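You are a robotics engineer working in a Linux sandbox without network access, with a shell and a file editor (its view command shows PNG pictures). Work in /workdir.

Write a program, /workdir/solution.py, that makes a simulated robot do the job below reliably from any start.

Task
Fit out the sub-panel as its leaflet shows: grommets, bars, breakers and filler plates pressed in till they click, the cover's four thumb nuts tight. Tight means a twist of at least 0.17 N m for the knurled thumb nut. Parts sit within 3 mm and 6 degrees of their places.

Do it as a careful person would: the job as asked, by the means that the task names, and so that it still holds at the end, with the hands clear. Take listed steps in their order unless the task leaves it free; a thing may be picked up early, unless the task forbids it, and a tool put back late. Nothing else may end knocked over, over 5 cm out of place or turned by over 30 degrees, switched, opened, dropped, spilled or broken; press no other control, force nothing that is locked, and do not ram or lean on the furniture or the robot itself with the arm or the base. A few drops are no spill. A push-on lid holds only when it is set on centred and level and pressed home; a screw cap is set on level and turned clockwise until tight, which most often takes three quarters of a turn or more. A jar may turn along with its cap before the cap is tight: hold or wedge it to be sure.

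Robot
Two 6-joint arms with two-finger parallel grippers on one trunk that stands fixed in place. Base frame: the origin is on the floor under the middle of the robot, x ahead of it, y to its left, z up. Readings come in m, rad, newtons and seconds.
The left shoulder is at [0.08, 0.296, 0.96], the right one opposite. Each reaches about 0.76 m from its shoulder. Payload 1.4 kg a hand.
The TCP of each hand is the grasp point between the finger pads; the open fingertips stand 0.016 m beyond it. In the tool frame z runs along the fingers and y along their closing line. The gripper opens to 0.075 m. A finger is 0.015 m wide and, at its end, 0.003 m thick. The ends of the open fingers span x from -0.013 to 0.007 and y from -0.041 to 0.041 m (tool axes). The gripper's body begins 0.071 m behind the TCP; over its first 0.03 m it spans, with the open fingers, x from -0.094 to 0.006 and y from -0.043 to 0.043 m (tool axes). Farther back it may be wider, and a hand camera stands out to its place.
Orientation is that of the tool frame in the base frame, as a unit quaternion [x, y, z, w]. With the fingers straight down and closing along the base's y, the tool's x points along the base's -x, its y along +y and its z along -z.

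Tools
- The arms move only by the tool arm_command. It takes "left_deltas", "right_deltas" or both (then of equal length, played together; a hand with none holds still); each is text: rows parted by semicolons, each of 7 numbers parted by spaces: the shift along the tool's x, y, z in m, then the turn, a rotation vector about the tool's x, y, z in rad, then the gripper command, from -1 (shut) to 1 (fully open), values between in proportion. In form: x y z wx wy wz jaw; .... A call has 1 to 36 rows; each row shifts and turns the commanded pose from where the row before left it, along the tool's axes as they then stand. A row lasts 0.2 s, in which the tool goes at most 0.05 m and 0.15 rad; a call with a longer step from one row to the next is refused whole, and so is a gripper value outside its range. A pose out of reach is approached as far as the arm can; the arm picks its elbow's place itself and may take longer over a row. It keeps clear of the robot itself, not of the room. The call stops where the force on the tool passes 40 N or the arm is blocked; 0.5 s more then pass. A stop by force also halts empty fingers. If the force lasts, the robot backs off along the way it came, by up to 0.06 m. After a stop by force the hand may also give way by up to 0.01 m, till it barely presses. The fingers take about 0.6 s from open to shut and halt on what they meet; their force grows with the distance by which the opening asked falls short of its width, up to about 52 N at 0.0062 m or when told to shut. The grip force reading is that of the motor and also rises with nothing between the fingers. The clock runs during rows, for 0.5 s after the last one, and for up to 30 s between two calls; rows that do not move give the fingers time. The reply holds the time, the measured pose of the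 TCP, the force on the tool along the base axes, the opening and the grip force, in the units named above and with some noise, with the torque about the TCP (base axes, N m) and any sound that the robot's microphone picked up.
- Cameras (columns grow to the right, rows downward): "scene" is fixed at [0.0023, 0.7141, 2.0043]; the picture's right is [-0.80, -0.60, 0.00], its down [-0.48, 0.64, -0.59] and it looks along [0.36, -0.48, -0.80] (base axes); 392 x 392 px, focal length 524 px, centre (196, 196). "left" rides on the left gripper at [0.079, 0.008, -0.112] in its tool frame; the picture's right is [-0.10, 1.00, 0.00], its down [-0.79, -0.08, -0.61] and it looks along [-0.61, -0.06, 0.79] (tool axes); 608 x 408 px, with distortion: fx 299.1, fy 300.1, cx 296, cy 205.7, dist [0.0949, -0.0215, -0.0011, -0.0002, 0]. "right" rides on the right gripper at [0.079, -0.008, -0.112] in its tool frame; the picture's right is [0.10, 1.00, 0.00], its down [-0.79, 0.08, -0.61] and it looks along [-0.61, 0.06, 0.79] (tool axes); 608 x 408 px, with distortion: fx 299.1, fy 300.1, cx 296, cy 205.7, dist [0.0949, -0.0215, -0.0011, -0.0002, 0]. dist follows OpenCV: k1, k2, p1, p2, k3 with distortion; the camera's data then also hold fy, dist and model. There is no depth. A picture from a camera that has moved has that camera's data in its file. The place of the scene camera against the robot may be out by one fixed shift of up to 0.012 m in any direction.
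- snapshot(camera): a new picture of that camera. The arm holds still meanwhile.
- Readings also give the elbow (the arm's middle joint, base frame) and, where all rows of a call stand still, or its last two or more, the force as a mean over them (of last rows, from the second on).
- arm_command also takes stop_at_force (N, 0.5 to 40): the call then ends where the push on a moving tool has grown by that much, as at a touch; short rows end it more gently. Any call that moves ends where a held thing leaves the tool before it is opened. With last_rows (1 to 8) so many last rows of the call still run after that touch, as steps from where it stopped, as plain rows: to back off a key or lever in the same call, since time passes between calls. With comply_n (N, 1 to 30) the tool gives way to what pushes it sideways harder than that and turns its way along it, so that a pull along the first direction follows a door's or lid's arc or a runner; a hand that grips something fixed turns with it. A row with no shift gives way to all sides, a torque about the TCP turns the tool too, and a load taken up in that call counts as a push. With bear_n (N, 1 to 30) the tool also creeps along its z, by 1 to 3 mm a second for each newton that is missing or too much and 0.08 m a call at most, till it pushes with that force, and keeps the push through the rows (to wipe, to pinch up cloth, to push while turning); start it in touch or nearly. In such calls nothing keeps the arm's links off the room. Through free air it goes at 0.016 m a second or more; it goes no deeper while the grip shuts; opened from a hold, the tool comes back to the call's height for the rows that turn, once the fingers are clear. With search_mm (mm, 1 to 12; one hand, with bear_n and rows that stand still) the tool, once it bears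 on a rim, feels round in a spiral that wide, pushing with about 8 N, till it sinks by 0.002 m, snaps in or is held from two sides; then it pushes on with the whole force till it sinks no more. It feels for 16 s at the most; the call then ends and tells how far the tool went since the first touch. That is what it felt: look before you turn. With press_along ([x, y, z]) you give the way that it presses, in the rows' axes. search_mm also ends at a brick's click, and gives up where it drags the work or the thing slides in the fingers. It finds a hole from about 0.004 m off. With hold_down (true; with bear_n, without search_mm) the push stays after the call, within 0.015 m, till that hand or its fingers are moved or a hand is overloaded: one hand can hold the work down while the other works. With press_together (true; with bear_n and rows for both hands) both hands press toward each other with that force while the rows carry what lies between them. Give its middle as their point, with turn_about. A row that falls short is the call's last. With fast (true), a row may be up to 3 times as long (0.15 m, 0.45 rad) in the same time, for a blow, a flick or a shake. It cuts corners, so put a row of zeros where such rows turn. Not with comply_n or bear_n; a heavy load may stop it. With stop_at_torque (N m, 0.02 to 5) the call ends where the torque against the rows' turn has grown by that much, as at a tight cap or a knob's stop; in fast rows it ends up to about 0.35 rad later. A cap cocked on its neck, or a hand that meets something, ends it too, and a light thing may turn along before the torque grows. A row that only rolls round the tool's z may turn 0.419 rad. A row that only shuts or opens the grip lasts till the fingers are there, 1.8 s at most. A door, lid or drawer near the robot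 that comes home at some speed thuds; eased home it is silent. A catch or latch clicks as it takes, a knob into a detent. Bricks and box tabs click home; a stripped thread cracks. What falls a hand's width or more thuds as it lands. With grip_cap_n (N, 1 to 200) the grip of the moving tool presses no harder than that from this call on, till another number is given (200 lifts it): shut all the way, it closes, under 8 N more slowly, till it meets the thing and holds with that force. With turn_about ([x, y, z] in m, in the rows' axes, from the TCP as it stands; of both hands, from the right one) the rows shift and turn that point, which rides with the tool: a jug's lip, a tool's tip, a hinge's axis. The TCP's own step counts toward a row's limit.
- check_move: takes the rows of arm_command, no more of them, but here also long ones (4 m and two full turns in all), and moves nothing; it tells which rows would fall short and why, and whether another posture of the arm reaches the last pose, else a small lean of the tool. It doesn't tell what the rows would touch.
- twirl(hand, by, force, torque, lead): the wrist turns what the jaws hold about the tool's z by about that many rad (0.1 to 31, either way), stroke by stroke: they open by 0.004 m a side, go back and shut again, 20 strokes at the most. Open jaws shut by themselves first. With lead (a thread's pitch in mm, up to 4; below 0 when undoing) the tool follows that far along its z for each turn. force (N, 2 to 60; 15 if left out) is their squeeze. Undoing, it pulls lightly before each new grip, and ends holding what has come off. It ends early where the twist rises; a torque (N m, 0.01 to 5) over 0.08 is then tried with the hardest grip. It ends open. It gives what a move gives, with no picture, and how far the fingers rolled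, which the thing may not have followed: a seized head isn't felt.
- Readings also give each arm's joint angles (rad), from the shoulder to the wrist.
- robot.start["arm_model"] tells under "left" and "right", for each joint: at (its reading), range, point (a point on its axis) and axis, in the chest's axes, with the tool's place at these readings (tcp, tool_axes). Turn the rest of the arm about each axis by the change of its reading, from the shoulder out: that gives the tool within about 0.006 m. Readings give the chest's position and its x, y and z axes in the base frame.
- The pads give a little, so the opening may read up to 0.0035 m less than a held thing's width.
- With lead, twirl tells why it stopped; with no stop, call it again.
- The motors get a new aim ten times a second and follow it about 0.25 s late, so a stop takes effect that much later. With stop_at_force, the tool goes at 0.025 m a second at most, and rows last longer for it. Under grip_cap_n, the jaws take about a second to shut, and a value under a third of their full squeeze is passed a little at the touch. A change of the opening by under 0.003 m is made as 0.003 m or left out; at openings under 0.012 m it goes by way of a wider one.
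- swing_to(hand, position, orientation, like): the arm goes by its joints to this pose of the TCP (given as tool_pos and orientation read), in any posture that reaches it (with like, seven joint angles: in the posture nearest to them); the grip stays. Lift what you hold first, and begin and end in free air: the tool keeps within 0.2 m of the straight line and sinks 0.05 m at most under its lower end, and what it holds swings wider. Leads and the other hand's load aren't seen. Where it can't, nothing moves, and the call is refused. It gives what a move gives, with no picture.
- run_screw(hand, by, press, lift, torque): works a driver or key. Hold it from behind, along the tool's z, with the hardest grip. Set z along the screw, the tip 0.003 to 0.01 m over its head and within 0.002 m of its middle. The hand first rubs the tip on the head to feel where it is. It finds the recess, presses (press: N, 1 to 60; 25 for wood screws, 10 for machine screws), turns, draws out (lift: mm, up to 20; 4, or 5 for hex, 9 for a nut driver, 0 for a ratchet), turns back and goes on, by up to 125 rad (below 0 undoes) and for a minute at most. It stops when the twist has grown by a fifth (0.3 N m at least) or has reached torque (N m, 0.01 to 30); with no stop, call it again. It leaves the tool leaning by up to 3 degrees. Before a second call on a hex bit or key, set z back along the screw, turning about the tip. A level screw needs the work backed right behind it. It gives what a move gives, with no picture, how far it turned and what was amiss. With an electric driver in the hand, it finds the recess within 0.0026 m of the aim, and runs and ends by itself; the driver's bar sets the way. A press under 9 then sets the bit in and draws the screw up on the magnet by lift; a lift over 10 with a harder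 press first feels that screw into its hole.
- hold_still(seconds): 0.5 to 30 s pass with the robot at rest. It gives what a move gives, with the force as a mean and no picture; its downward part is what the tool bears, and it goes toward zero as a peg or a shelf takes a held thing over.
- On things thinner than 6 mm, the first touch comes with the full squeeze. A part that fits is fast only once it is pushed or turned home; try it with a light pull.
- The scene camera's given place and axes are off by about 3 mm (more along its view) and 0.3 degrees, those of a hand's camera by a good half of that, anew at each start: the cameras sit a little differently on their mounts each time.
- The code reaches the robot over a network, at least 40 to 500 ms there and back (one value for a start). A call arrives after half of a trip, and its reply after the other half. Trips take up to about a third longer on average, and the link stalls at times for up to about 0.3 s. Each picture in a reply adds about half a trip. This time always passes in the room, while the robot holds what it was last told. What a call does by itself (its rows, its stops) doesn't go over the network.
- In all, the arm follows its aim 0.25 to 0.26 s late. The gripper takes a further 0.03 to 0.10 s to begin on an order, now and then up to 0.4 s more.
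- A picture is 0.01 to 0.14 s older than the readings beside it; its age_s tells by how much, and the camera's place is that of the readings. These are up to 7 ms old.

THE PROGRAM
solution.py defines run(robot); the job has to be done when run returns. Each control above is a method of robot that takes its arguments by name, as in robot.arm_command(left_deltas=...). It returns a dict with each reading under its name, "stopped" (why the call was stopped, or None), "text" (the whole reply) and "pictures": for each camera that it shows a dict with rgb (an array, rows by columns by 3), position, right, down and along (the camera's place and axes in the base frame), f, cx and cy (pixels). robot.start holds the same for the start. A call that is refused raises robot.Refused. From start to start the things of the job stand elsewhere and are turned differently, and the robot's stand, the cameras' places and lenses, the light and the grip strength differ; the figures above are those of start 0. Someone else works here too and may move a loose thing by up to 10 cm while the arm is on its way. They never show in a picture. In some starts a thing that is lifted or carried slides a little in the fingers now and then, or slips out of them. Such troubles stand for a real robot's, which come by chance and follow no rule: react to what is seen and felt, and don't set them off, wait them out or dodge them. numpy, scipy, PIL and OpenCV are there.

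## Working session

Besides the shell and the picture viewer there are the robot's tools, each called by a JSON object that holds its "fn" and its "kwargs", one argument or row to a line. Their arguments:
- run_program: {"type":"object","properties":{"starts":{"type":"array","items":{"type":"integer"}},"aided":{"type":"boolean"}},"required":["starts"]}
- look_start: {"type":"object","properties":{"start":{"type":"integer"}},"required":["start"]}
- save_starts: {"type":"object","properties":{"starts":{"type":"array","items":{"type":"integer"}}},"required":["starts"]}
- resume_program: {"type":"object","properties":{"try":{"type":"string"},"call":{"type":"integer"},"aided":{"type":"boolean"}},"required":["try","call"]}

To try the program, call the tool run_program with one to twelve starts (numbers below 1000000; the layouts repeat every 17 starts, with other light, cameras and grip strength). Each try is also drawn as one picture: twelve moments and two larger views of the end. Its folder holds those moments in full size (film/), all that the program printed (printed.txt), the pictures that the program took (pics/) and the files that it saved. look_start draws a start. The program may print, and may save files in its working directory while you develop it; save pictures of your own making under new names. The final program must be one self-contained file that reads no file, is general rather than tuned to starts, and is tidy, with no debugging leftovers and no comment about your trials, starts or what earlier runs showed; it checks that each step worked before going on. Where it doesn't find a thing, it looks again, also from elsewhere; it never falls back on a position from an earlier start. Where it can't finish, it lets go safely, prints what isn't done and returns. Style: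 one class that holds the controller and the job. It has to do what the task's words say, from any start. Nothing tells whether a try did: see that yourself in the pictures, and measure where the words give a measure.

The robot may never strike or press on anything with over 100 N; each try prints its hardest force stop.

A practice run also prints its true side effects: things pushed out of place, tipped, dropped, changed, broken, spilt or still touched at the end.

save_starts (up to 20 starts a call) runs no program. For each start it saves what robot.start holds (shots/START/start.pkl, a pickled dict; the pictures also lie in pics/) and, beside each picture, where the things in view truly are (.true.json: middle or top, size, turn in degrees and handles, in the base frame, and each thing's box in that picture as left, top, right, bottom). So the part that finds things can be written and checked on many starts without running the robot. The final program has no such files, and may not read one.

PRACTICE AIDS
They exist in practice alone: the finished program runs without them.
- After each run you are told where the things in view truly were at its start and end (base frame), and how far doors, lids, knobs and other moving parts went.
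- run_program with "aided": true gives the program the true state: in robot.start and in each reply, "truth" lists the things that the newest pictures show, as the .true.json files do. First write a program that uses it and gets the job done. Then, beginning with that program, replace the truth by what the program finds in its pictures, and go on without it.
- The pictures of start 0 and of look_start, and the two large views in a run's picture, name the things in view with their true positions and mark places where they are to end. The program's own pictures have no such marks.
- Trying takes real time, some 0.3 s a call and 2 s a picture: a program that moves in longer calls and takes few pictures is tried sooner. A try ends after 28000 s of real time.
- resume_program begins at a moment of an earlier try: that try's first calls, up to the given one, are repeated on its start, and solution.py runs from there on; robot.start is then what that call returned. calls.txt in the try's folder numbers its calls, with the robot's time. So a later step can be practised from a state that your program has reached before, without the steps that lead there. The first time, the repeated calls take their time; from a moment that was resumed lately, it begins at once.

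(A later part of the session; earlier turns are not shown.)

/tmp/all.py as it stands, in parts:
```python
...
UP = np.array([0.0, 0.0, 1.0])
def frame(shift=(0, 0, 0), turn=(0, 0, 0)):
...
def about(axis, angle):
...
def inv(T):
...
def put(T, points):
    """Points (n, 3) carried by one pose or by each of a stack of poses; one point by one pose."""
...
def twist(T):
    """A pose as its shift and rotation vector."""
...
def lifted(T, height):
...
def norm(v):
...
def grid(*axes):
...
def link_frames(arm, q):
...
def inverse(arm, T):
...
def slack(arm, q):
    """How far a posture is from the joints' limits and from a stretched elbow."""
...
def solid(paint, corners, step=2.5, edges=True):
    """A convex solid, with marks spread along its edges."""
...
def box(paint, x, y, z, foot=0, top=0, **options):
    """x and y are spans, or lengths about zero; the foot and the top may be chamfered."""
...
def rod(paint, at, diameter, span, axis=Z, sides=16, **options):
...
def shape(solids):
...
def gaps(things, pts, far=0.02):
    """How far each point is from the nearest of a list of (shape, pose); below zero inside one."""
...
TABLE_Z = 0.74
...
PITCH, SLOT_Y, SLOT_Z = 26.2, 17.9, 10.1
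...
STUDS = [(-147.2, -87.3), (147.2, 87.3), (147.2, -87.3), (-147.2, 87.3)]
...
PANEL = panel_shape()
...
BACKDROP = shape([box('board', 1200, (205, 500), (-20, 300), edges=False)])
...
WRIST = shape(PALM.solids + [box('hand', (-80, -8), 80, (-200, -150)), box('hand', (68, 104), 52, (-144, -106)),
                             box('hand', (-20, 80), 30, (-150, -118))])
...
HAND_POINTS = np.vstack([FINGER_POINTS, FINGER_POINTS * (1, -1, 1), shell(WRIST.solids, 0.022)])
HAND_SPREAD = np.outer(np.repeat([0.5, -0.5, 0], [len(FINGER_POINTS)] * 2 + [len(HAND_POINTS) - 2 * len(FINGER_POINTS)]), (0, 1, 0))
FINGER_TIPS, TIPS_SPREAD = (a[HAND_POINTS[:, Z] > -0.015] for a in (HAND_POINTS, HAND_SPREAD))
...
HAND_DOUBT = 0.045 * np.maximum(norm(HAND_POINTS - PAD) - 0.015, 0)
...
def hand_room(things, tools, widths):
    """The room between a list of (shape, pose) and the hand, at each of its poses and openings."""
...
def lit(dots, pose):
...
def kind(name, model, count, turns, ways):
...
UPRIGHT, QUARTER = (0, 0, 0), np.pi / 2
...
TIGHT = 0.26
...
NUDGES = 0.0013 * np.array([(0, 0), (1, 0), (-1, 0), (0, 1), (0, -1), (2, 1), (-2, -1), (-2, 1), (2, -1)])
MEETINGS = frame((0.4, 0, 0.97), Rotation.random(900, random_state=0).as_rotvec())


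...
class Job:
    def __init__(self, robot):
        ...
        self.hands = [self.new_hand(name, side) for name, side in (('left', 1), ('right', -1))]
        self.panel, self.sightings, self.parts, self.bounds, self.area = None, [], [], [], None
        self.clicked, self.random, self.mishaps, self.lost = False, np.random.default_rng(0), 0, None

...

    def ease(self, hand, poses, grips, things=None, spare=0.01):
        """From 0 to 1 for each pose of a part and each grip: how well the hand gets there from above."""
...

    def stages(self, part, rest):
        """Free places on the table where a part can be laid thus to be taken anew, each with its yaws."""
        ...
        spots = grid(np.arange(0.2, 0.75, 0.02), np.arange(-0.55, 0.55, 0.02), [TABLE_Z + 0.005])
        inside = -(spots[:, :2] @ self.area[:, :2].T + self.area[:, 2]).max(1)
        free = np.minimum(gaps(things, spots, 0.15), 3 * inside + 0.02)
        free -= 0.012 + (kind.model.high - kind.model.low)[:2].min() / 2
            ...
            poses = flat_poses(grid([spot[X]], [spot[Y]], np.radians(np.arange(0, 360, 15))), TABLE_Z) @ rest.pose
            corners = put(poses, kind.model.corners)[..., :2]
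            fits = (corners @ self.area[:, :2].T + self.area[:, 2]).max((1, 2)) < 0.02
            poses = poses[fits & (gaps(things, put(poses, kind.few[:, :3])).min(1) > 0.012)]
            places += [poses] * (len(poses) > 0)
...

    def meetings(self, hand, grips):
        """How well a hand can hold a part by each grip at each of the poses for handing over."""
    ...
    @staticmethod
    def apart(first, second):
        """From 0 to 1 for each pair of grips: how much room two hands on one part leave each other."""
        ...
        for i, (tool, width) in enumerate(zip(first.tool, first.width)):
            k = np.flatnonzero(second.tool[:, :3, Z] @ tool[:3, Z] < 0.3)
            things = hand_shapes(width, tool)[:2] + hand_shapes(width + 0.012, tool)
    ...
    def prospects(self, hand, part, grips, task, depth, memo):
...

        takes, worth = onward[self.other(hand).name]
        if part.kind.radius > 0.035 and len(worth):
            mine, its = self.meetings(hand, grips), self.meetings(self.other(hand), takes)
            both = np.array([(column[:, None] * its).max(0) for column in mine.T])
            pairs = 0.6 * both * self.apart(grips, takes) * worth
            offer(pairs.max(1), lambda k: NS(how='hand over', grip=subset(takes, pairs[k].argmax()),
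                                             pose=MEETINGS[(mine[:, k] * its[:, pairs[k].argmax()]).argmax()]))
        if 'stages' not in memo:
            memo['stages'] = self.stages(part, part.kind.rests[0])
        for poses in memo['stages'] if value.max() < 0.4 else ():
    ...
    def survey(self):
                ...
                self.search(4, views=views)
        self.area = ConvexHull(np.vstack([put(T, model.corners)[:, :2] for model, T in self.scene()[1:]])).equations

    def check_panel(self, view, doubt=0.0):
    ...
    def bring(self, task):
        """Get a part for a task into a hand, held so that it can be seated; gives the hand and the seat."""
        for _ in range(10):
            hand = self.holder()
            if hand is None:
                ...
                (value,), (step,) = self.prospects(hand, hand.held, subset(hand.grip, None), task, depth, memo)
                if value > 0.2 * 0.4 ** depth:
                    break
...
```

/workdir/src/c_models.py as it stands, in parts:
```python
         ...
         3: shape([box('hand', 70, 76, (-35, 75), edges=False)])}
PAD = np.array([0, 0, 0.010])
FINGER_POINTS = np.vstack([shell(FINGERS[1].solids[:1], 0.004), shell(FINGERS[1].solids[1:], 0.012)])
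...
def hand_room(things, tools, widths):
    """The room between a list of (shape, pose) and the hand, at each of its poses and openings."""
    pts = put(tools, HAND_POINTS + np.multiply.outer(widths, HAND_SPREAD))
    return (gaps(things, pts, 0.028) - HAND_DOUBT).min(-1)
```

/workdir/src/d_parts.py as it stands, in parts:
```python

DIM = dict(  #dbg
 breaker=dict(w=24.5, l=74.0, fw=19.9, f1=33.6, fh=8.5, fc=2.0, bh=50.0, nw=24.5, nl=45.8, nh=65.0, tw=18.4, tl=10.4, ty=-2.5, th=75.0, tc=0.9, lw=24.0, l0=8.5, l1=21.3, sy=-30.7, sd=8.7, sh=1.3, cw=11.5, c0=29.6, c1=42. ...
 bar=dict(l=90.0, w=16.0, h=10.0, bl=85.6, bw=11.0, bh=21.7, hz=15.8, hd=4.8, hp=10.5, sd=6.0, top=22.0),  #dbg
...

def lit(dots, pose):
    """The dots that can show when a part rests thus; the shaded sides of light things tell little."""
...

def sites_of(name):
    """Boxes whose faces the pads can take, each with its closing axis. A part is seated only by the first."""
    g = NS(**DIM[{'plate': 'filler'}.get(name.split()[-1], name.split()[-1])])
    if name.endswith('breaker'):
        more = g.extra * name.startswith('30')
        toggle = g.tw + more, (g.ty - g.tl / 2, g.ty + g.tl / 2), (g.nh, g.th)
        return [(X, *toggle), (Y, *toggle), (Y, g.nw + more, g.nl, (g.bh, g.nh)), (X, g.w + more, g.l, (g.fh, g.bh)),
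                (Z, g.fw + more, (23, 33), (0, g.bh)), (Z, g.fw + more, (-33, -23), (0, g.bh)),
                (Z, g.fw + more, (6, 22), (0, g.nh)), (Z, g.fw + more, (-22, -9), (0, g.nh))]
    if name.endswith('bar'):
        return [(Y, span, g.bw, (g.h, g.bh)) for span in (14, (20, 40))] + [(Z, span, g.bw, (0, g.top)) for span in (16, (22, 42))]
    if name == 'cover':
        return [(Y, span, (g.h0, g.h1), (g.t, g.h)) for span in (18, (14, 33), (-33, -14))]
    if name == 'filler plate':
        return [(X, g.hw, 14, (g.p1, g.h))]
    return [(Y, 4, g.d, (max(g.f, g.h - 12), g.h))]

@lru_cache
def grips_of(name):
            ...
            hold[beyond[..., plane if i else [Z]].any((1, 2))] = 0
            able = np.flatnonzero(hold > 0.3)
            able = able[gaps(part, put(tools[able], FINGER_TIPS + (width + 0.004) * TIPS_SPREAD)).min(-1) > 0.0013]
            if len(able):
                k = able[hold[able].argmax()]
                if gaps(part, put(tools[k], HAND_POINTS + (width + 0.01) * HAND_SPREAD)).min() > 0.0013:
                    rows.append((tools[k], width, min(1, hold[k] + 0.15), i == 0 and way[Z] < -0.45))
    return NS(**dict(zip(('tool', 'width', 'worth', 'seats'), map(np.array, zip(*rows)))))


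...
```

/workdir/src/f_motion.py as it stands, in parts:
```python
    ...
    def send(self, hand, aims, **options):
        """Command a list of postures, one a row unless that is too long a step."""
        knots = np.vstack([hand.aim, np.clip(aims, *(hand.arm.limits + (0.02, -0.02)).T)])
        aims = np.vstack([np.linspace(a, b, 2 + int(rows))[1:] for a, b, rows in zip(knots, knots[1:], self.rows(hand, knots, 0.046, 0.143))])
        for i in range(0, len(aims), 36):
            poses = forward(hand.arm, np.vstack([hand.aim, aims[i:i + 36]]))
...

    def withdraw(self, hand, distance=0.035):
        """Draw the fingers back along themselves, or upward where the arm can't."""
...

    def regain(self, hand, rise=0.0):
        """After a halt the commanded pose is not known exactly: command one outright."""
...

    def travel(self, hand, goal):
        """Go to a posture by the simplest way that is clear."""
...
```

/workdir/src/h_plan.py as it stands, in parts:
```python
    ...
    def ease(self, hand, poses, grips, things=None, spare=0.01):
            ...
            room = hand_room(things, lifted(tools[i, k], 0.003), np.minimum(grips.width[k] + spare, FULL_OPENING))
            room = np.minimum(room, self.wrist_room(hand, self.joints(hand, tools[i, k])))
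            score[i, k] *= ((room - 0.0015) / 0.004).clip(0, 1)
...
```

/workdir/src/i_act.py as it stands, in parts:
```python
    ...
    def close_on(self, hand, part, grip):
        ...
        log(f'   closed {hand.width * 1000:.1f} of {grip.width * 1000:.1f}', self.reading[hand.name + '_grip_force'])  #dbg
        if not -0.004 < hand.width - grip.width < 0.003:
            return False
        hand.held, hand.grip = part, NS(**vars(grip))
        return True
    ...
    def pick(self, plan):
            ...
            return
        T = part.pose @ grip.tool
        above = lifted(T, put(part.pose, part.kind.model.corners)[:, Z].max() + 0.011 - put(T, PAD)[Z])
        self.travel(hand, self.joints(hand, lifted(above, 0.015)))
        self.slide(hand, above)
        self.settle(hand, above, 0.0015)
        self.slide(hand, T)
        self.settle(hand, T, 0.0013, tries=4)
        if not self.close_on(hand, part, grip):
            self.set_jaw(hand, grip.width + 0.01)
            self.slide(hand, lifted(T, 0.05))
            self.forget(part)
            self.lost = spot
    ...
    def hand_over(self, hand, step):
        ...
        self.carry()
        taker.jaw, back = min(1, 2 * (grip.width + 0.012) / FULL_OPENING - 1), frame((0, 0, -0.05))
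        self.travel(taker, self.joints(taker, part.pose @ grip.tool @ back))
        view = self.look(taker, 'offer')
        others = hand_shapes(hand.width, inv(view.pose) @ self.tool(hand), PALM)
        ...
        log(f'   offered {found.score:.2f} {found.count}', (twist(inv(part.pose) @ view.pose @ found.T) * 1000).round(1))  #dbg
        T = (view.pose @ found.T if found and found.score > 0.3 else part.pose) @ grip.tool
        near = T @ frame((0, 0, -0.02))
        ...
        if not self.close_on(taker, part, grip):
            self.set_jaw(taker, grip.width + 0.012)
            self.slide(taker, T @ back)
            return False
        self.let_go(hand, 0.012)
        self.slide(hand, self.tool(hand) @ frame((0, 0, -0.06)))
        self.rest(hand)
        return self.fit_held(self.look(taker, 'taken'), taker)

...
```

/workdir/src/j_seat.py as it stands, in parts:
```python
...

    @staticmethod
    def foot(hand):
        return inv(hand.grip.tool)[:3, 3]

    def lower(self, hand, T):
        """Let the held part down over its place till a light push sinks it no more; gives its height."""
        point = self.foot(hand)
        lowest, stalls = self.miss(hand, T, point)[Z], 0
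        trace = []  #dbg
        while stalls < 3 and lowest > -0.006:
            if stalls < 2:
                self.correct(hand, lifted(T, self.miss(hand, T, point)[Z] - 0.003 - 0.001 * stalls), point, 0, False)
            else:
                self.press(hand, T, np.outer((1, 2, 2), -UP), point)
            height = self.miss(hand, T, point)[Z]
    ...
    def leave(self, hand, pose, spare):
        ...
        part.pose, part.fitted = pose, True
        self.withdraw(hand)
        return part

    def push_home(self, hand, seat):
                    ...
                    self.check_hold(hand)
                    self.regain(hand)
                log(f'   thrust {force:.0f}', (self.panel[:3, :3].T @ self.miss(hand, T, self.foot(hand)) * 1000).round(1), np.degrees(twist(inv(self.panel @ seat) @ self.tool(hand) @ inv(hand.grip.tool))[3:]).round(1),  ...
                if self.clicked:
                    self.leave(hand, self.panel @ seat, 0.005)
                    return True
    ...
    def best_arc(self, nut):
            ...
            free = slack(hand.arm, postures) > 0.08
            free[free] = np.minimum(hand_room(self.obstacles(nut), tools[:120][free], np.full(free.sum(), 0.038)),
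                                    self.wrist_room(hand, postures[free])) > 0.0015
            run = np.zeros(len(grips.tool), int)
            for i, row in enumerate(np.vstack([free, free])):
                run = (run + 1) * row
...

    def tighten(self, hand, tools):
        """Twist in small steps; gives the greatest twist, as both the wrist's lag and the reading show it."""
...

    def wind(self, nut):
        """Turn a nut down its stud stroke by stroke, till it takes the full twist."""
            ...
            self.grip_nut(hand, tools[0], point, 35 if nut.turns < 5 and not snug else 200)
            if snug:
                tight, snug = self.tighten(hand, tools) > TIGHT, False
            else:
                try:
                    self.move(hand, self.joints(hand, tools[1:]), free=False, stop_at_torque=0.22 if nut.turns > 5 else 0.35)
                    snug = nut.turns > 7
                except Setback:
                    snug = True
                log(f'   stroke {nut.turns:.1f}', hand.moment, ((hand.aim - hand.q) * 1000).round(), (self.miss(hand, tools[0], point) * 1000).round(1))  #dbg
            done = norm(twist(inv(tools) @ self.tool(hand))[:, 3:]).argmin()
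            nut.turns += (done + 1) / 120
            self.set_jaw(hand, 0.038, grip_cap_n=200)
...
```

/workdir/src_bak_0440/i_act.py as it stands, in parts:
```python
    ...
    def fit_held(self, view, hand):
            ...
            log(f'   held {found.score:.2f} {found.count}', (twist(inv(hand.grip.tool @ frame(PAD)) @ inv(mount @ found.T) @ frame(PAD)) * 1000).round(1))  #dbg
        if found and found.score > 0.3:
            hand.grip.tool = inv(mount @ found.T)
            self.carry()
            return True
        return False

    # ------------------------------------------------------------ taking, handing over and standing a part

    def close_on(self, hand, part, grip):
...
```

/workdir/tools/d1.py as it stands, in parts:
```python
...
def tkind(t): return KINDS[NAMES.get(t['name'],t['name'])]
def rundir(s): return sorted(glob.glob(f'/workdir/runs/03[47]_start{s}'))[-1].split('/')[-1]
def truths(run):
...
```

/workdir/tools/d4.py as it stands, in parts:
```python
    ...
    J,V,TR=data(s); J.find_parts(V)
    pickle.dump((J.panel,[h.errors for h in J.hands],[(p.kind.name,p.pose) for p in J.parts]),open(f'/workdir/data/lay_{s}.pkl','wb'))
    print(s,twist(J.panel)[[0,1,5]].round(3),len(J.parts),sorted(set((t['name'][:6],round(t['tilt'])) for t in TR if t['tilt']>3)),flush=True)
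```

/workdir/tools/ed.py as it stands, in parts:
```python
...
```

```bash
cd /workdir && cp -r src src_bak_0720 && cat tools/build.py && cd tools && cat > /tmp/e1.py <<'E'
from ed import *
cut('d',"\nDIM = dict(","def lit(",'''
def breaker_shape(paint, poles):
    more = PITCH * (poles - 1)
    toggle = [(x * (9.2 + more / 2 - a), y * (5.2 - b) - 2.5, z) for x, y in grid((-1, 1), (-1, 1))
              for a, b, z in ((0, 0.9, 65), (0.9, 0, 65), (0, 0.9, 74.1), (0.9, 0, 74.1), (0.9, 0.9, 75))]
    solids = [box('black', 24.5 + more, 74, (8.5, 50)), box('black', 24.5 + more, 45.8, (50, 65)),
              solid(paint, toggle, step=2), box(paint, 24 + more, (8.5, 21.3), (65, 65.1), step=2)]
    for x in (np.arange(poles) - (poles - 1) / 2) * PITCH:
        solids += [box('black', (x - 9.95, x + 9.95), 67.2, (0, 8.5), foot=2),
                   rod('brass', (x, -30.7), 8.7, (50, 51.3), sides=12),
                   box('metal', (x - 5.75, x + 5.75), (-37.2, -37), (29.6, 42.3))]
    return shape(solids)


def bar_shape(paint):
    solids = [box(paint, 90, 16, (0, 10), step=2), box('metal', 85.6, 11, (10, 21.7), step=2)]
    for x in (np.arange(8) - 3.5) * 10.5:
        solids += [rod('black', (x, 15.8), 4.8, (-5.6, 5.6), Y, 8), rod('metal', (x, 0), 6, (21.7, 22), sides=8, edges=False)]
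    return shape(solids)


def grommet_shape():
    return shape([rod('white', (0, 0), (17.8, 20.7), (0, 1.6), sides=24), rod('white', (0, 0), 20.7, (1.6, 9), sides=24),
                  rod('white', (0, 0), 27, (9, 21), sides=32), rod('black', (0, 0), 13.2, (21, 21.1))])


def nut_shape():
    return shape([rod('metal', (0, 0), 14.2, (0, 5)), rod('metal', (0, 0), 24, (5, 15), sides=32),
                  rod('black', (0, 0), 5.8, (15, 15.1))])


def filler_shape():
    return shape([box('black', 24.4, 47.8, (0, 7.5), foot=1.7, step=2), box('black', 25, 54, (7.5, 9), step=2),
                  box('black', 11.2, 28.8, (9, 19), top=0.8, step=2)])


def cover_shape():
    sheet, print_ = (0, 1.5), (1.5, 1.6)
    solids = [box('steel', x, y, sheet, step=5) for x, y in ((330, (-105, -7.1)), (330, (42.5, 105)),
                                                             ((-165, -132.1), (-7.1, 42.5)), ((132.1, 165), (-7.1, 42.5)))]
    solids += [box('black', 68.3, (-36.7, -22.5), (1.5, 22), top=1.8), box('yellow', 149.5, (66.8, 82), print_, step=4),
               box('white', 201.2, (-90.3, -53.9), print_, step=4)]
    return shape(solids + [rod('wood', at, 8.2, print_, sides=12) for at in STUDS])


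''')
cut('d',"def sites_of(","@lru_cache",'''def sites_of(name):
    """Boxes whose faces the pads can take, each with its closing axis. A part is seated only by the first."""
    if name.endswith('breaker'):
        more = PITCH * name.startswith('30')
        toggle = 18.4 + more, (-7.7, 2.7), (65, 75)
        return [(X, *toggle), (Y, *toggle), (Y, 24.5 + more, 45.8, (50, 65)), (X, 24.5 + more, 74, (8.5, 50)),
                *((Z, 19.9 + more, span, (0, top)) for span, top in (((23, 33), 50), ((-33, -23), 50), ((6, 22), 65), ((-22, -9), 65)))]
    if name.endswith('bar'):
        return [(Y, span, 11, (10, 21.7)) for span in (14, (20, 40))] + [(Z, span, 11, (0, 22)) for span in (16, (22, 42))]
    return {'cover': [(Y, span, (-36.7, -22.5), (1.5, 22)) for span in (18, (14, 33), (-33, -14))],
            'filler plate': [(X, 11.2, 14, (9, 19))],
            'grommet': [(Y, 4, 27, (9, 21))], 'thumb nut': [(Y, 4, 24, (5, 15))]}[name]


''')
cut('d',"            able = np.flatnonzero(hold > 0.3)","    return NS(**dict(zip",'''            able = np.flatnonzero(hold > 0.3)
            room = gaps(part, put(tools[able], FINGER_TIPS + (width + 0.008) * TIPS_SPREAD)).min(-1)
            hold = np.minimum(hold[able] + 0.15, 1) * np.interp(room, (0.0013, 0.0035), (0.7, 1), left=0) + 0.01 * hold[able]
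            if hold.max(initial=0) > 0.1:
                tool = tools[able[hold.argmax()]]
                if gaps(part, put(tool, HAND_POINTS + (width + 0.01) * HAND_SPREAD)).min() > 0.0013:
                    rows.append((tool, width, hold.max(), i == 0 and way[Z] < -0.45))
''')
sub('c',"PAD = np.array","""LIMB_POINTS = {2: np.array([(-0.058, 0, z) for z in (0.02, 0.08, 0.14, 0.2, 0.26)]), 3: np.array([(0, 0, 0), (0, 0, 0.04)])}
PAD = np.array""")
cut('c',"    pts = put(tools, HAND_POINTS",None,'''    widths, room = np.broadcast_to(widths, len(tools)), np.zeros(len(tools))
    for some in np.array_split(np.arange(len(tools)), len(tools) // 120 + 1):
        pts = put(tools[some], HAND_POINTS + np.multiply.outer(widths[some], HAND_SPREAD))
        room[some] = (gaps(things, pts, 0.028) - HAND_DOUBT).min(-1)
    return room
''')
# motion
cut('f',"        knots = np.vstack([hand.aim, np.clip(aims","        for i in range(0, len(aims), 36)",'''        aims = np.vstack([hand.aim, np.clip(aims, *(hand.arm.limits + (0.02, -0.02)).T)])
        while (rows := self.rows(hand, aims, 0.048, 0.146)).max() > 1:
            aims = np.vstack([aims[0], *(np.linspace(a, b, 2 + int(n))[1:] for a, b, n in zip(aims, aims[1:], rows))])
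''')
sub('f',"for i in range(0, len(aims), 36)","for i in range(1, len(aims), 36)")
cut('f',"    def withdraw(","    def regain(",'''    def way_out(self, hand, T):
        """Poses on the roomiest straight way from T: where the hand first comes clear of things, and a little farther."""
        angles, lengths = np.radians(np.arange(-80, 81, 16)), np.arange(0.005, 0.1, 0.005)
        ways = np.vstack([UP, np.c_[np.sin(angles), 0 * angles, -np.cos(angles)] @ T[:3, :3].T])
        tools = frame(ways[:, None] * lengths[:, None]) @ T
        postures = self.joints(hand, tools.reshape(-1, 4, 4))
        room = self.room_along(hand, postures).clip(max=0.009)
        room = np.minimum(room, (slack(hand.arm, postures) - 0.03) / 3).reshape(len(ways), -1)
        ends = (room >= room.max(1, keepdims=True) - 0.001).argmax(1)
        merit = [np.r_[r[:end + 1], np.full(8, r[end])][:8].mean() + r[:end + 1].min() / 2 - 0.02 * lengths[end] for r, end in zip(room, ends)]
        k = np.argmax(merit + 0.0008 * ways[:, Z] - 0.0008 * ways @ T[:3, Z])
        farther = ends[k] + np.cumprod(room[k, ends[k] + 1:ends[k] + 4] > room[k, ends[k]] - 0.002).sum()
        return tools[k, ends[k]], tools[k, farther]

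    def withdraw(self, hand):
        if hand.astray:
            self.regain(hand)
        self.slide(hand, self.way_out(hand, self.tool(hand))[1])

    def reach(self, hand, T):
        """Bring the open fingers round a part."""
        near, far = self.way_out(hand, T)
        if norm(self.miss(hand, far)) > 0.03:
            self.travel(hand, self.joints(hand, far))
        for goal, within, tries in ((near, 0.0015, 8), (T, 0.0013, 4)):
            self.slide(hand, goal)
            self.settle(hand, goal, within, tries=tries)

''')
cut('f',"    @staticmethod\n    def wrist_room","    def travel(",'''    @staticmethod
    def limb_room(hand, postures, things):
        frames = link_frames(hand.arm, postures)
        return gaps(things, np.concatenate([put(frames[j], pts) for j, pts in LIMB_POINTS.items()], -2), 0.07).min(-1) - 0.038

    def room_along(self, hand, postures):
        """The room that the arm and what it holds have at each posture."""
        tools, things = self.tool(hand, postures), self.obstacles(hand.held) + self.arm_shapes(self.other(hand))
        room = hand_room(things, tools, max(hand.width, (hand.jaw + 1) / 2 * FULL_OPENING))
        if hand.held:
            room = np.minimum(room, gaps(things, put(tools @ inv(hand.grip.tool), hand.held.kind.skin)).min(-1))
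        return np.minimum(room, self.limb_room(hand, postures, things))

''')
sub('f',"""            self.regain(hand)
        rise, home""","""            self.regain(hand)
        if self.room_along(hand, hand.q[None])[0] < 0.005:
            self.withdraw(hand)
        rise, home""")
sub('h',"self.wrist_room(hand, self.joints(hand, tools[i, k]))","self.limb_room(hand, self.joints(hand, tools[i, k]), things)")
sub('j',"self.wrist_room(hand, postures[free])","self.limb_room(hand, postures[free], self.obstacles(nut))")
sub('j',"np.full(free.sum(), 0.038)","0.038")
cut('i',"        T = part.pose @ grip.tool\n        above","        self.slide(hand, lifted(T, 0.05))\n        self.fit_held",'''        T = part.pose @ grip.tool
        self.reach(hand, T)
        if not self.close_on(hand, part, grip):
            self.forget(part)
            self.lost = spot
            raise Setback('the fingers missed the part')
''')
cut('i',"        if not -0.004 < hand.width","        hand.held, hand.grip =",'''        if not -0.0045 < hand.width - grip.width < 0.002:
            self.set_jaw(hand, grip.width + 0.012)
            self.withdraw(hand)
            return False
''')
cut('i',"        taker.jaw, back =","        view = self.look(taker",'''        self.set_jaw(taker, grip.width + 0.012)
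        self.travel(taker, self.joints(taker, self.way_out(taker, part.pose @ grip.tool)[1]))
''')
cut('i',"        T = (view.pose @ found.T if found","        self.rest(hand)\n        return self.fit",'''        if found and found.score > 0.3:
            part.pose = view.pose @ found.T
        self.reach(taker, part.pose @ grip.tool)
        if not self.close_on(taker, part, grip):
            raise Setback('the other hand missed the part')
        self.let_go(hand, 0.012)
        self.withdraw(hand)
''')
sub('i',"        return self.fit_held(self.look(taker","        self.fit_held(self.look(taker")
sub('i',"        self.slide(hand, lifted(T, 0.05))\n        self.recheck(self.look(hand, 'stood')","        self.withdraw(hand)\n        self.recheck(self.look(hand, 'stood')")
cut('j',"    def tighten(","    def wind(",'''    def twist_on(self, hand):
        """The twist on a nut, as both the wrist's lag and the reading show it."""
        lag = (hand.aim - hand.q - hand.bias - STICTION)[5] * SPRINGS[5] / -self.tool(hand)[Z, Z]
        if lag > 0.15: log(f'   twist {lag:.2f}/{hand.moment[Z]:.2f}')  #dbg
        return min(lag, hand.moment[Z])

    def turn(self, hand, pieces, **options):
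        """Turn the gripped nut along an arc, piece by piece; True as soon as it takes the full twist."""
        for piece in pieces:
            self.move(hand, self.joints(hand, piece), free=False, **options)
            if self.twist_on(hand) > TIGHT:
                return True
        return False

''')
cut('j',"            if snug:\n","            done = norm",'''            if snug:
                tight, snug = self.turn(hand, tools[1:12, None]), False
            else:
                late = nut.turns + len(tools) / 120 > 5.3
                try:
                    pieces = np.array_split(tools[1:], late * len(tools) // 20 + 1)
                    snug = self.turn(hand, pieces, stop_at_torque=0.25 if late else 0.35) or nut.turns > 7
                except Setback:
                    snug = True
                log(f'   stroke {nut.turns:.1f}', hand.moment, ((hand.aim - hand.q) * 1000).round(), (self.miss(hand, tools[0], point) * 1000).round(1))  #dbg
''')
sub('j',"            run = np.zeros(len(grips.tool), int)\n","            run, free = np.zeros(len(grips.tool)), free * np.interp(postures[..., 2], (0.5, 0.8), (0.3, 1))\n")
E
python3 /tmp/e1.py && sed -n '/def best_arc/,/def grip_nut/p' ../src/j_seat.py
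```

```text
import glob,sys,re
src=''.join(open(f).read() for f in sorted(glob.glob('/workdir/src/[a-y]_*.py')))
if __name__=='__main__':
    tail=open(sys.argv[1]).read() if len(sys.argv)>1 else ''
    open('/workdir/solution.py','w').write(src+'\n'+open('/workdir/tools/dbg.py').read()+'\n'+tail)Traceback (most recent call last):
  File "/tmp/e1.py", line 1, in <module>
    from ed import *
ModuleNotFoundError: No module named 'ed'
```

```bash
cd /workdir/tools && sed -i '$d' /tmp/e1.py && cat >> /tmp/e1.py <<'E'
cut('j',"            run = np.zeros(len(grips.tool), int)","        if best.value < 3",'''            for bend, worth in ((0.8, 1), (0, 0.5)):
                run = np.zeros(len(grips.tool), int)
                for i, row in enumerate(np.tile(free & (postures[..., 2] > bend), (2, 1))):
                    run = np.minimum((run + 1) * row, 80)
                    value = run * worth * grips.worth * tools[0, :, Z, Z] ** 2
                    k = value.argmax()
                    if value[k] > best.value:
                        best = NS(value=value[k], hand=hand, tools=tools[i + 1 - run[k]:i + 1, k], grip=subset(grips, k))
''')
sub('j',"            free = slack(hand.arm, postures) > 0.08\n","            free = (slack(hand.arm, postures) > 0.08) & (tools[0, :, Z, Z] < -0.4)\n")
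sub('j',"if best.value < 3:","if best.value < 1:")
E
PYTHONPATH=. python3 /tmp/e1.py && python3 - <<'E'
from dev import *
for n in KINDS: t=time.time(); g=grips_of(n); print(n,len(g.tool),g.seats.sum(),'%.1f'%(time.time()-t),'%.2f'%g.worth.mean(),end='; ')
print(len(HAND_POINTS),len(FINGER_TIPS))
E
```

```text
cover 70 30 1.0 1.01; 30 A breaker 338 42 2.6 0.89; 20 A breaker 362 42 2.2 0.87; 15 A breaker 362 42 2.3 0.87; neutral bar 237 21 1.4 0.92; ground bar 237 21 1.4 0.92; filler plate 27 21 0.2 0.83; grommet 58 21 0.3 1.01; thumb nut 58 21 0.3 1.01; 722 306
```

```bash
cd /workdir/tools && cat > /tmp/e2.py <<'E'
from ed import *
sub('e',"MEETINGS = frame((0.4, 0, 0.97), Rotation.random(900, random_state=0).as_rotvec())\n","ATTITUDES = Rotation.random(700, random_state=0).as_rotvec()\n")
sub('e',"self.panel, self.sightings, self.parts, self.bounds, self.area = None, [], [], [], None","self.panel, self.sightings, self.parts, self.bounds, self.area, self.meetings = None, [], [], [], None, None")
cut('h',"    def ease(","    def stages(",'''    def ease(self, hand, poses, grips, things, spare=0.01):
        """From 0 to 1 for each pose of a part and each grip: how well the hand gets there from above."""
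        down = -poses[:, Z, :3] @ grips.tool[:, :3, Z].T
        score, (i, k) = np.zeros(down.shape), np.nonzero(down > 0.35)
        tools = poses[i] @ grips.tool[k]
        postures = self.joints(hand, tools)
        reach = np.minimum(slack(hand.arm, postures), slack(hand.arm, self.joints(hand, lifted(tools, 0.04))))
        i, k, tools, postures, reach = (a[reach > 0] for a in (i, k, tools, postures, reach))
        room = np.minimum(hand_room(things, lifted(tools, 0.003), np.minimum(grips.width[k] + spare, FULL_OPENING)),
                          self.limb_room(hand, postures, things))
        least = -0.001 if hand.held and len(grips.tool) == 1 else 0.0015
        score[i, k] = np.sqrt((reach / 0.35).clip(0, 1)) * (0.6 + 0.4 * down[i, k]) * ((room - least) / 0.004).clip(0, 1)
        return score

    def inside(self, spots):
        """How far spots lie within the part of the table on which things stood."""
        return -(spots[..., :2] @ self.area[:, :2].T + self.area[:, 2]).max(-1)

''')
sub('h',"""        inside = -(spots[:, :2] @ self.area[:, :2].T + self.area[:, 2]).max(1)
        free = np.minimum(gaps(things, spots, 0.15), 3 * inside + 0.02)""","""        free = np.minimum(gaps(things, spots, 0.15), 3 * self.inside(spots) + 0.02)""")
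sub('h',"""            corners = put(poses, kind.model.corners)[..., :2]
            fits = (corners @ self.area[:, :2].T + self.area[:, 2]).max((1, 2)) < 0.02
""","""            fits = self.inside(put(poses, kind.model.corners)).min(1) > -0.02
""")
cut('h',"    def meetings(","    @staticmethod\n    def apart",'''    def lay_out(self):
        """Note the table in use, and poses for handing over: best beside the panel, so that nothing can fall into it."""
        self.area = ConvexHull(np.vstack([put(T, model.corners)[:, :2] for model, T in self.scene()[1:]])).equations
        spots = grid(np.arange(0.28, 0.5, 0.02), np.arange(-0.2, 0.3, 0.02), [TABLE_Z])
        safety = np.minimum(gaps([(PANEL, self.panel)], spots, 0.07), self.inside(spots) + 0.02).clip(0, 0.07) / 0.07
        chosen = np.unique([np.argmax(safety - weight * norm(spots[:, :2] - (0.38, 0))) for weight in (2, 20)])
        self.meetings = NS(poses=frame(spots[chosen, None] + 0.2 * UP, ATTITUDES).reshape(-1, 4, 4),
                           worth=np.repeat(0.4 + 0.6 * safety[chosen], len(ATTITUDES)))

    def offering(self, hand, part, grips):
        """From 0 to 1 for each grip: how well a hand can hold a part thus at each of the poses for handing over."""
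        score = np.zeros((len(grips.tool), len(self.meetings.poses)), np.float32)
        for row, tool in zip(score, grips.tool):
            tools = self.meetings.poses @ (frame(-part.kind.middle) @ tool)
            able = (put(tools, WRIST.corners).min(1)[:, [X, Z]] > (0.15, TABLE_Z + 0.1)).all(1) & (tools[:, Y, Z] * hand.side < 0.1)
            row[able] = np.sqrt((slack(hand.arm, inverse(hand.arm, tools[able]) - hand.errors[6:12]) / 0.35 - 0.15).clip(0, 1))
        return score

''')
cut('h',"        takes, worth = onward[","        if 'stages' not in memo",'''        takes, worth = onward[self.other(hand).name]
        if part.kind.name != 'cover' and len(worth):
            takes.tool = about(Z, 0 if part.kind.turns else QUARTER) @ takes.tool
            mine, its = self.offering(hand, part, grips) * self.meetings.worth, self.offering(self.other(hand), part, takes)
            pairs = np.array([(its[:, row > 0] * row[row > 0]).max(1, initial=0) for row in mine]) * worth
            pairs *= (0.6 if part.kind.radius > 0.035 else 0.2) * self.apart(grips, takes, pairs > np.maximum(value[:, None] / 0.6, 0.01))
            offer(pairs.max(1), lambda k: NS(how='hand over', grip=subset(takes, pairs[k].argmax()), pose=self.meetings.poses[
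                (mine[k] * its[pairs[k].argmax()]).argmax()] @ frame(-part.kind.middle)))
''')
sub('h',"def apart(first, second):","def apart(first, second, wanted):")
sub('h',"np.flatnonzero(second.tool[:, :3, Z] @ tool[:3, Z] < 0.3)","np.flatnonzero(wanted[i] & (second.tool[:, :3, Z] @ tool[:3, Z] < 0.3))")
sub('i',"        self.area = ConvexHull(np.vstack([put(T, model.corners)[:, :2] for model, T in self.scene()[1:]])).equations\n","        self.lay_out()\n")
sub('i',"        for _ in range(10):\n            hand = self.holder()","        for tries in range(10):\n            hand = self.holder()")
sub('i',"if value > 0.2 * 0.4 ** depth:","if value > 0.1 * 0.4 ** depth * 0.6 ** tries:")
E
PYTHONPATH=. python3 /tmp/e2.py && cat > dry.py <<'E'
from dev import *
import resource
G=globals(); G['seek']=lambda *a,**k:NS(score=0,count=0,T=np.eye(4))
class Dry(Job):
    def note(s,t): s.trace.append(t)
    def send(s,hand,aims,**o):
        aims=np.array(aims); sl=slack(hand.arm,aims)
        hand.aim=aims[-1].copy(); hand.q=hand.aim.copy()
        if not hand.held: hand.width=(hand.jaw+1)/2*FULL_OPENING
        s.carry()
    def move(s,hand,postures,step=0.04,free=True,**o):
        k=np.vstack([hand.q,postures]); path=np.vstack([np.linspace(a,b,2+int(np.abs(b-a).max()/0.05)) for a,b in zip(k,k[1:])])
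        who=[f.f_code.co_name for f in (sys._getframe(i) for i in range(1,5))]
        if who[0]=='travel':
            r=s.room_along(hand,path).min()
            if r<0.002: s.note('[%s room %.0f]'%(who[1],r*1000))
        sl=slack(hand.arm,path).min()
        if sl<-0.02: s.note('[%s/%s slack %.2f]'%(who[1],who[2],sl))
        s.send(hand,[k[-1]])
    def settle(s,hand,T,*a,**k): hand.q=s.joints(hand,T); hand.aim=hand.q.copy(); s.carry()
    def look(s,hand,tag=''): s.carry(); return NS(pose=s.tool(hand)@s.camera_mount(hand))
    def review(s,*a): return True
    def identify(s,*a): return False
    def recheck(s,*a): return 1
    def seen_pose(s,view,thing,pose,*a): return pose
    def search(s,*a,**k): pass
    def fit_held(s,view,hand): return True
    def close_on(s,hand,part,grip):
        hand.held,hand.grip=part,NS(**vars(grip)); hand.width=grip.width; hand.jaw=-1; r=s.random.normal(size=3)
        hand.grip.tool=grip.tool@frame(PAD)@frame((r[0]*0.001,0,r[1]*0.001),(0,r[2]*0.03,0))@frame(-PAD); s.carry(); return True
    def pick(s,plan): s.note('%s%02d'%(plan.hand.name[0],plan.value*99)); Job.pick(s,plan)
    def hand_over(s,hand,step): s.note('h'); Job.hand_over(s,hand,step)
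    def stand(s,hand,step): s.note('s'); Job.stand(s,hand,step)
    def put_down(s,hand): s.note('P'); Job.put_down(s,hand)
    def push_home(s,hand,seat):
        T=s.hover(hand,seat); s.slide(hand,T); s.leave(hand,s.panel@seat,0.005); return True
    lay_cover=push_home
    def start_nut(s,hand,seat): return s.push_home(hand,seat)
    def wind(s,nut):
        a=s.best_arc(nut); s.note('a%d/%.0f'%(len(a.tools)*3,np.degrees(np.arccos(-a.tools[0,Z,Z])))); s.rest(s.other(a.hand)); a.hand.jaw=0
        s.travel(a.hand,s.joints(a.hand,lifted(a.tools[0],0.04))); return True
def loaded(s,cls=Dry):
    J=cls(NS(start=records(sorted(glob.glob(f'/workdir/runs/03[47]_start{s}'))[-1].split('/')[-1],'files')[0][2],Refused=KeyError)); J.panel,E,P=pickle.load(open(f'/workdir/data/lay_{s}.pkl','rb'))
    for h,e in zip(J.hands,E): h.errors=e; h.q=J.home(h); h.aim=h.q.copy()
    J.parts=[NS(kind=KINDS[n],pose=T,fitted=False) for n,T in P]; J.bounds=[(BACKDROP,J.panel)]; J.lay_out(); J.trace=[]
    return J
def dry(s,tasks=range(19)):
    J=loaded(s); line=[]; t=time.process_time()
    for i,tk in enumerate(LEAFLET):
        J.trace=[]; c=[p for p in J.loose() if p.kind is tk.kind]
        if not c: J.parts.append(NS(kind=tk.kind,pose=J.panel@tk.seat,fitted=True)); line.append('%d:--'%i); continue
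        try:
            if i not in tasks: raise StopIteration
            J.step(tk)
        except (Setback,StopIteration) as e:
            c=[J.holder().held] if J.holder() else c
            if i in tasks: J.note('FAIL(%s %s)'%(str(e)[:12],[put(p.pose,p.kind.middle).round(2)[:2].tolist() for p in c]))
            c[0].pose,c[0].fitted=J.panel@tk.seat,True
            for h in J.hands: h.held=None; h.q=J.home(h); h.aim=h.q.copy()
        if i in tasks: line.append('%d:%s'%(i,''.join(J.trace)))
    print(s,'%.0fs %dMB'%(time.process_time()-t,resource.getrusage(0).ru_maxrss//1000),*line,flush=True)
if __name__=='__main__':
    for s in eval(sys.argv[1]): dry(s,eval(sys.argv[2]) if len(sys.argv)>2 else range(19))
E
OMP_NUM_THREADS=1 python3 -m cProfile -o /tmp/prof dry.py "[17]" && python3 -c "
import pstats; p=pstats.Stats('/tmp/prof'); import io
for k,v in sorted(p.stats.items(),key=lambda kv:-kv[1][3])[4:28]: print(k[2],v[0],'%.1f %.1f'%(v[2],v[3]),end='; ')"
```

```text
Traceback (most recent call last):
  File "dry.py", line 63, in <module>
    for s in eval(sys.argv[1]): dry(s,eval(sys.argv[2]) if len(sys.argv)>2 else range(19))
                                ~~~^^^^^^^^^^^^^^^^^^^^^^^^^^^^^^^^^^^^^^^^^^^^^^^^^^^^^^^
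  File "dry.py", line 54, in dry
    J.step(tk)
    ~~~~~~^^^^
  File "/tmp/all.py", line 1869, in step
    hand, seat = self.bring(task)
                 ~~~~~~~~~~^^^^^^
  File "/tmp/all.py", line 1639, in bring
    self.hand_over(hand, step) if step.how == 'hand over' else self.stand(hand, step)
    ~~~~~~~~~~~~~~^^^^^^^^^^^^
  File "dry.py", line 32, in hand_over
    def hand_over(s,hand,step): s.note('h'); Job.hand_over(s,hand,step)
                                             ~~~~~~~~~~~~~^^^^^^^^^^^^^
  File "/tmp/all.py", line 1571, in hand_over
    found = seek(view, part.kind.model, inv(view.pose) @ part.pose, others, stiffness(0.003, 0.025, frame(part.kind.middle)))
  File "/tmp/all.py", line 467, in seek
    marks, random = outline(view, model, T, others), np.random.default_rng(0)
                    ~~~~~~~^^^^^^^^^^^^^^^^^^^^^^^^
  File "/tmp/all.py", line 306, in outline
    uv = pixels(view, P)
  File "/tmp/all.py", line 286, in pixels
    return P[..., :2] / np.maximum(P[..., 2:], 1e-3) * view.f + view.centre
                                                       ^^^^^^
AttributeError: 'types.SimpleNamespace' object has no attribute 'f'
```

```bash
cd /workdir/tools && sed -i "s/^G=globals(); G\['seek'\]/import dev; vars(dev)['seek']/" dry.py && cat > prof <<'E'
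#!/bin/bash
OMP_NUM_THREADS=1 python3 -m cProfile -o /tmp/prof "$@" 2>&1 | tail -8 && python3 -c "
import pstats; p=pstats.Stats('/tmp/prof')
for k,v in sorted(p.stats.items(),key=lambda kv:-kv[1][3])[4:26]: print(k[2],v[0],'%.1f %.1f'%(v[2],v[3]),end='; ')"
E
chmod +x prof; ./prof dry.py "[17]"
```

```text
17 57s 183MB 0:r48 1:r63 2:FAIL(no grommet w [[0.71, 0.04]]) 3:l50h 4:l49sr98 5:l57 6:l15 7:l30h 8:l04hh 9:r15 10:l04h 11:FAIL(no 15 A brea [[0.73, 0.22]]) 12:FAIL(no cover wit [[0.52, -0.45]]) 13:l98a231/6 14:r85a99/42 15:r89a240/6 16:l75a42/48 17:r15 18:l37sr75
bring 19 0.0 51.0; gaps 11367 14.3 45.4; choose 21 0.0 37.8; best_pick 62 0.0 37.8; hand_room 4222 0.3 37.1; ease 1356 0.1 31.5; prospects 100 0.1 30.2; <method 'reduce' of 'numpy.ufunc' objects> 769176 22.6 22.6; <method 'all' of 'numpy.ndarray' objects> 217044 0.1 12.1; _all 217354 0.1 12.0; grips_of 9 3.1 11.3; put 169948 9.5 9.8; room_along 453 0.0 8.3; <method 'max' of 'numpy.ndarray' objects> 293763 0.1 5.5; _amax 294152 0.1 5.4; travel 84 0.0 5.3; <method 'min' of 'numpy.ndarray' objects> 157701 0.1 4.8; _amin 157885 0.0 4.7; push_home 16 0.0 4.5; pick 18 0.0 3.4; pick 18 0.0 3.4; hover 16 0.0 3.3; 
```

```bash
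cd /workdir/tools && cat > p2.py <<'E'
from dry import *
def why(J,p,n=3):
    g=grips_of(p.kind.name); poses=p.pose@spins(p.kind)
    for h in J.hands:
        tools=(poses[:,None]@g.tool).reshape(-1,4,4); q=J.joints(h,tools); sl=slack(h.arm,q); ok=np.flatnonzero((sl>-0.2)&(tools[:,Z,Z]<-0.05))
        if not len(ok): continue
        w=np.tile(g.width,len(poses))[ok]; th=J.obstacles(p)
        r=hand_room(th,lifted(tools[ok],0.003),w+0.01); lr=J.limb_room(h,q[ok],th); s2=slack(h.arm,J.joints(h,lifted(tools[ok],0.04)))
        for k in np.argsort(-np.minimum(sl[ok]/20,np.minimum(r,lr)))[:n]:
            i=ok[k]; print('  ',h.name,'slack %.2f/%.2f room %.1f limb %.0f lean %.0f head %.0f w %.0f'%(sl[i],s2[k],r[k]*1000,lr[k]*1000,np.degrees(np.arccos(-tools[i,Z,Z])),np.degrees(np.arctan2(tools[i,Y,Z],tools[i,X,Z])),w[k]*1000),q[i].round(2))
if __name__=='__main__':
  J=loaded(int(sys.argv[1])); print(J.hands[0].arm.limits.round(2).tolist(),J.hands[0].arm.links.round(3).tolist())
  for x,y in eval(sys.argv[2]):
    p=min(J.parts,key=lambda p:norm(put(p.pose,p.kind.middle)[:2]-(x,y))); print(p.kind.name,put(p.pose,p.kind.middle).round(3),p.pose[:3,2].round(1),p.pose[:3,1].round(1)); why(J,p)
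E
python3 p2.py 17 "[(0.71,0.04),(0.73,0.22),(0.52,-0.45)]"; python3 - <<'E'
from dry import *
sheet([topmap(loaded(s),k=330) for s in range(17,29)],3,labels=list(range(17,29)))
E
```

```text
[[-3.02, 2.58], [-1.54, 2.06], [0.03, 3.05], [-1.54, 1.54], [-1.54, 1.54], [-2.06, 2.06]] [[0.06, 0.3, 0.919], [0.02, -0.0, 0.041], [0.0, 0.0, 0.264], [-0.06, -0.0, 0.245], [0.0, 0.0, 0.074], [0.0, 0.0, 0.0], [0.044, 0.0, 0.166]]
grommet [0.71  0.036 0.751] [0. 0. 1.] [-0.  1.  0.]
   left slack 0.68/0.75 room -10.5 limb -9 lean 78 head -30 w 27 [-0.34  1.38  1.14 -0.75  0.19  0.06]
   left slack 0.62/0.68 room -12.6 limb -8 lean 78 head -40 w 27 [-0.29  1.41  1.07 -0.7   0.41  0.11]
   left slack 0.06/0.05 room -13.0 limb 32 lean 54 head -10 w 27 [-0.42  1.48  0.51  0.21 -0.18 -0.13]
   right slack 0.46/0.56 room -13.8 limb -11 lean 84 head 20 w 27 [ 0.53  1.51  0.91 -0.82  0.17  0.06]
   right slack 0.48/0.58 room -13.8 limb 0 lean 84 head 30 w 27 [ 0.47  1.5   0.93 -0.84 -0.05  0.04]
   right slack 0.42/0.52 room -13.8 limb 1 lean 84 head 40 w 27 [ 0.42  1.53  0.87 -0.81 -0.28  0.01]
15 A breaker [0.725 0.216 0.752] [ 1.  -0.1  0. ] [-0.1 -1.   0. ]
   left slack 0.30/0.28 room -14.8 limb 32 lean 54 head -4 w 46 [-0.13  1.35  0.75  0.09 -0.03 -0.01]
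   left slack 0.63/0.65 room -16.6 limb 32 lean 66 head -4 w 46 [-0.13  1.28  1.08 -0.38 -0.04  0.  ]
cover [ 0.523 -0.448  0.751] [0. 0. 1.] [0.4 0.9 0. ]
   right slack 0.97/0.92 room 11.3 limb 32 lean 18 head -26 w 14 [-0.36  0.88  1.42  0.46  0.04  0.1 ]
   right slack 1.14/1.10 room 10.8 limb 32 lean 24 head -26 w 14 [-0.36  0.8   1.59  0.26  0.05  0.1 ]
   right slack 0.99/0.95 room 10.8 limb 32 lean 24 head -26 w 14 [-0.36  0.88  1.44  0.33  0.04  0.1 ]
```

View /tmp/m.png

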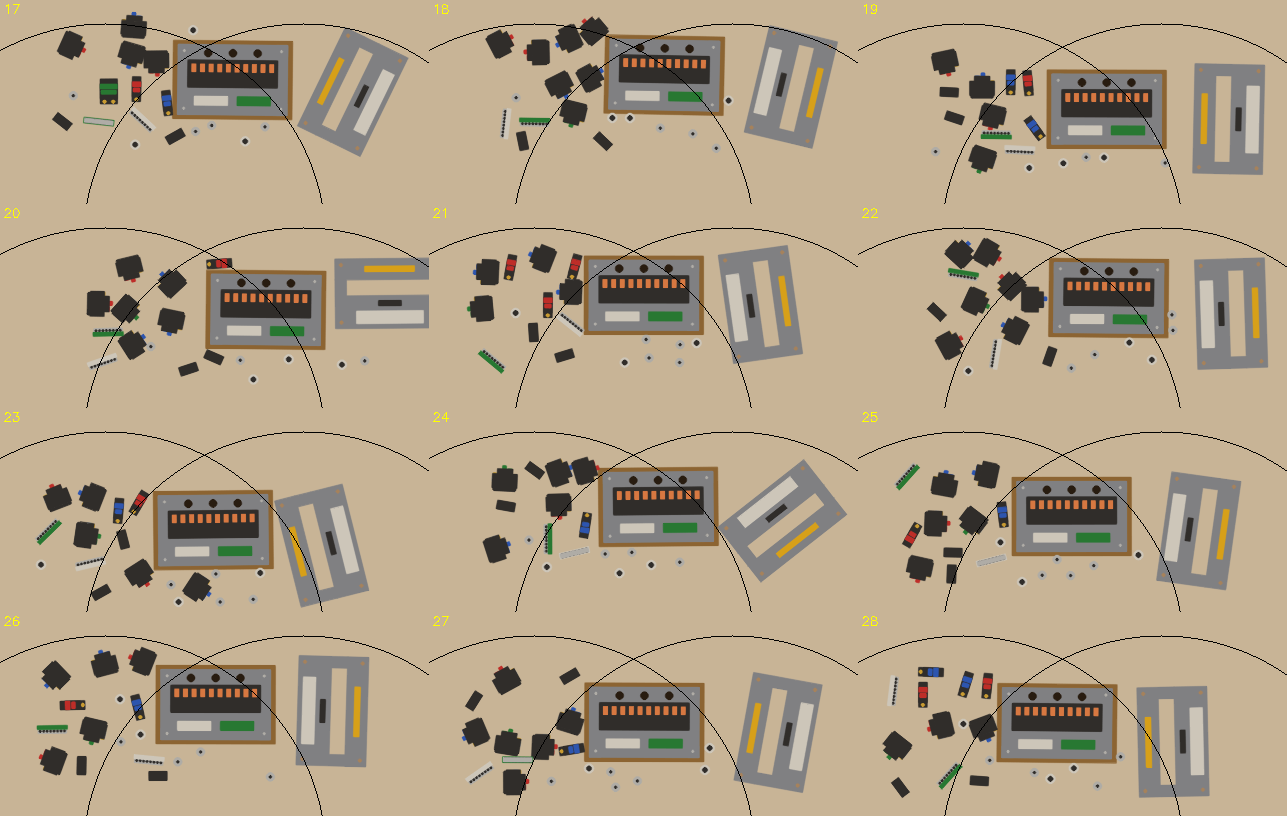

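```bash
cd /workdir && python3 - <<'E'
import json,glob,numpy as np
for s in range(17):
    fs=glob.glob(f'shots/{s}/pics/*.true.json'); T={}
    for f in fs:
        d=json.load(open(f)); d=d if isinstance(d,list) else d.get('things',d)
        for t in d: T[(t['name'],tuple(np.round(t.get('centre',t.get('top')),3)))]=t
    far=[(n[:9],[float(x) for x in c],round(T[n,c].get('tilt',0))) for n,c in T if c[0]>0.62 and 'cover' not in n]
    print(s,len(T),far)
E
ls shots/9/pics; cd tools; python3 - <<'E'
from d1 import *
ims=[]
for s in (17,26):
    run=rundir(s); print([(t['name'],t['centre']) for t in truths(run) if t['centre'][0]>0.64])
    im=cv2.imread(glob.glob(f'/workdir/runs/{run}/pics/000_scene.png')[0]); ims.append(cv2.resize(im[40:300,40:330],None,fx=2.2,fy=2.2,interpolation=cv2.INTER_CUBIC))
sheet(ims,2)
E
```

```text
0 16 [('cable gro', [0.719, 0.04, 0.75], 0), ('fifteen a', [0.733, 0.221, 0.752], 90), ('fifteen a', [0.639, 0.229, 0.752], 90), ('twenty am', [0.664, 0.404, 0.752], 90)]
1 16 [('twenty am', [0.705, 0.142, 0.752], 90), ('fifteen a', [0.672, 0.217, 0.752], 90), ('twenty am', [0.66, 0.413, 0.752], 90), ('twenty am', [0.632, 0.309, 0.752], 90)]
2 16 []
3 16 []
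4 16 [('fifteen a', [0.634, 0.282, 0.752], 90)]
5 16 [('twenty am', [0.65, 0.232, 0.752], 90), ('fifteen a', [0.657, 0.317, 0.752], 90)]
6 16 []
7 16 [('twenty am', [0.634, 0.135, 0.752], 90), ('fifteen a', [0.63, 0.214, 0.752], 90), ('twenty am', [0.668, 0.048, 0.777], 0)]
8 16 []
9 16 [('twenty am', [0.654, 0.197, 0.752], 90), ('fifteen a', [0.648, 0.308, 0.752], 90)]
10 16 []
11 16 [('fifteen a', [0.621, 0.402, 0.777], 0)]
12 16 []
13 16 []
14 16 []
15 16 []
16 16 []
000_left.json
000_left.png
000_left.true.json
000_right.json
000_right.png
000_right.true.json
000_scene.json
000_scene.png
000_scene.true.json
[('fifteen amp breaker', [0.733, 0.222, 0.752]), ('twenty amp breaker', [0.664, 0.404, 0.752]), ('cable grommet', [0.719, 0.041, 0.75])]
[('twenty amp breaker', [0.654, 0.197, 0.752]), ('fifteen amp breaker', [0.648, 0.308, 0.752]), ('cable grommet', [0.657, 0.049, 0.75])]
```

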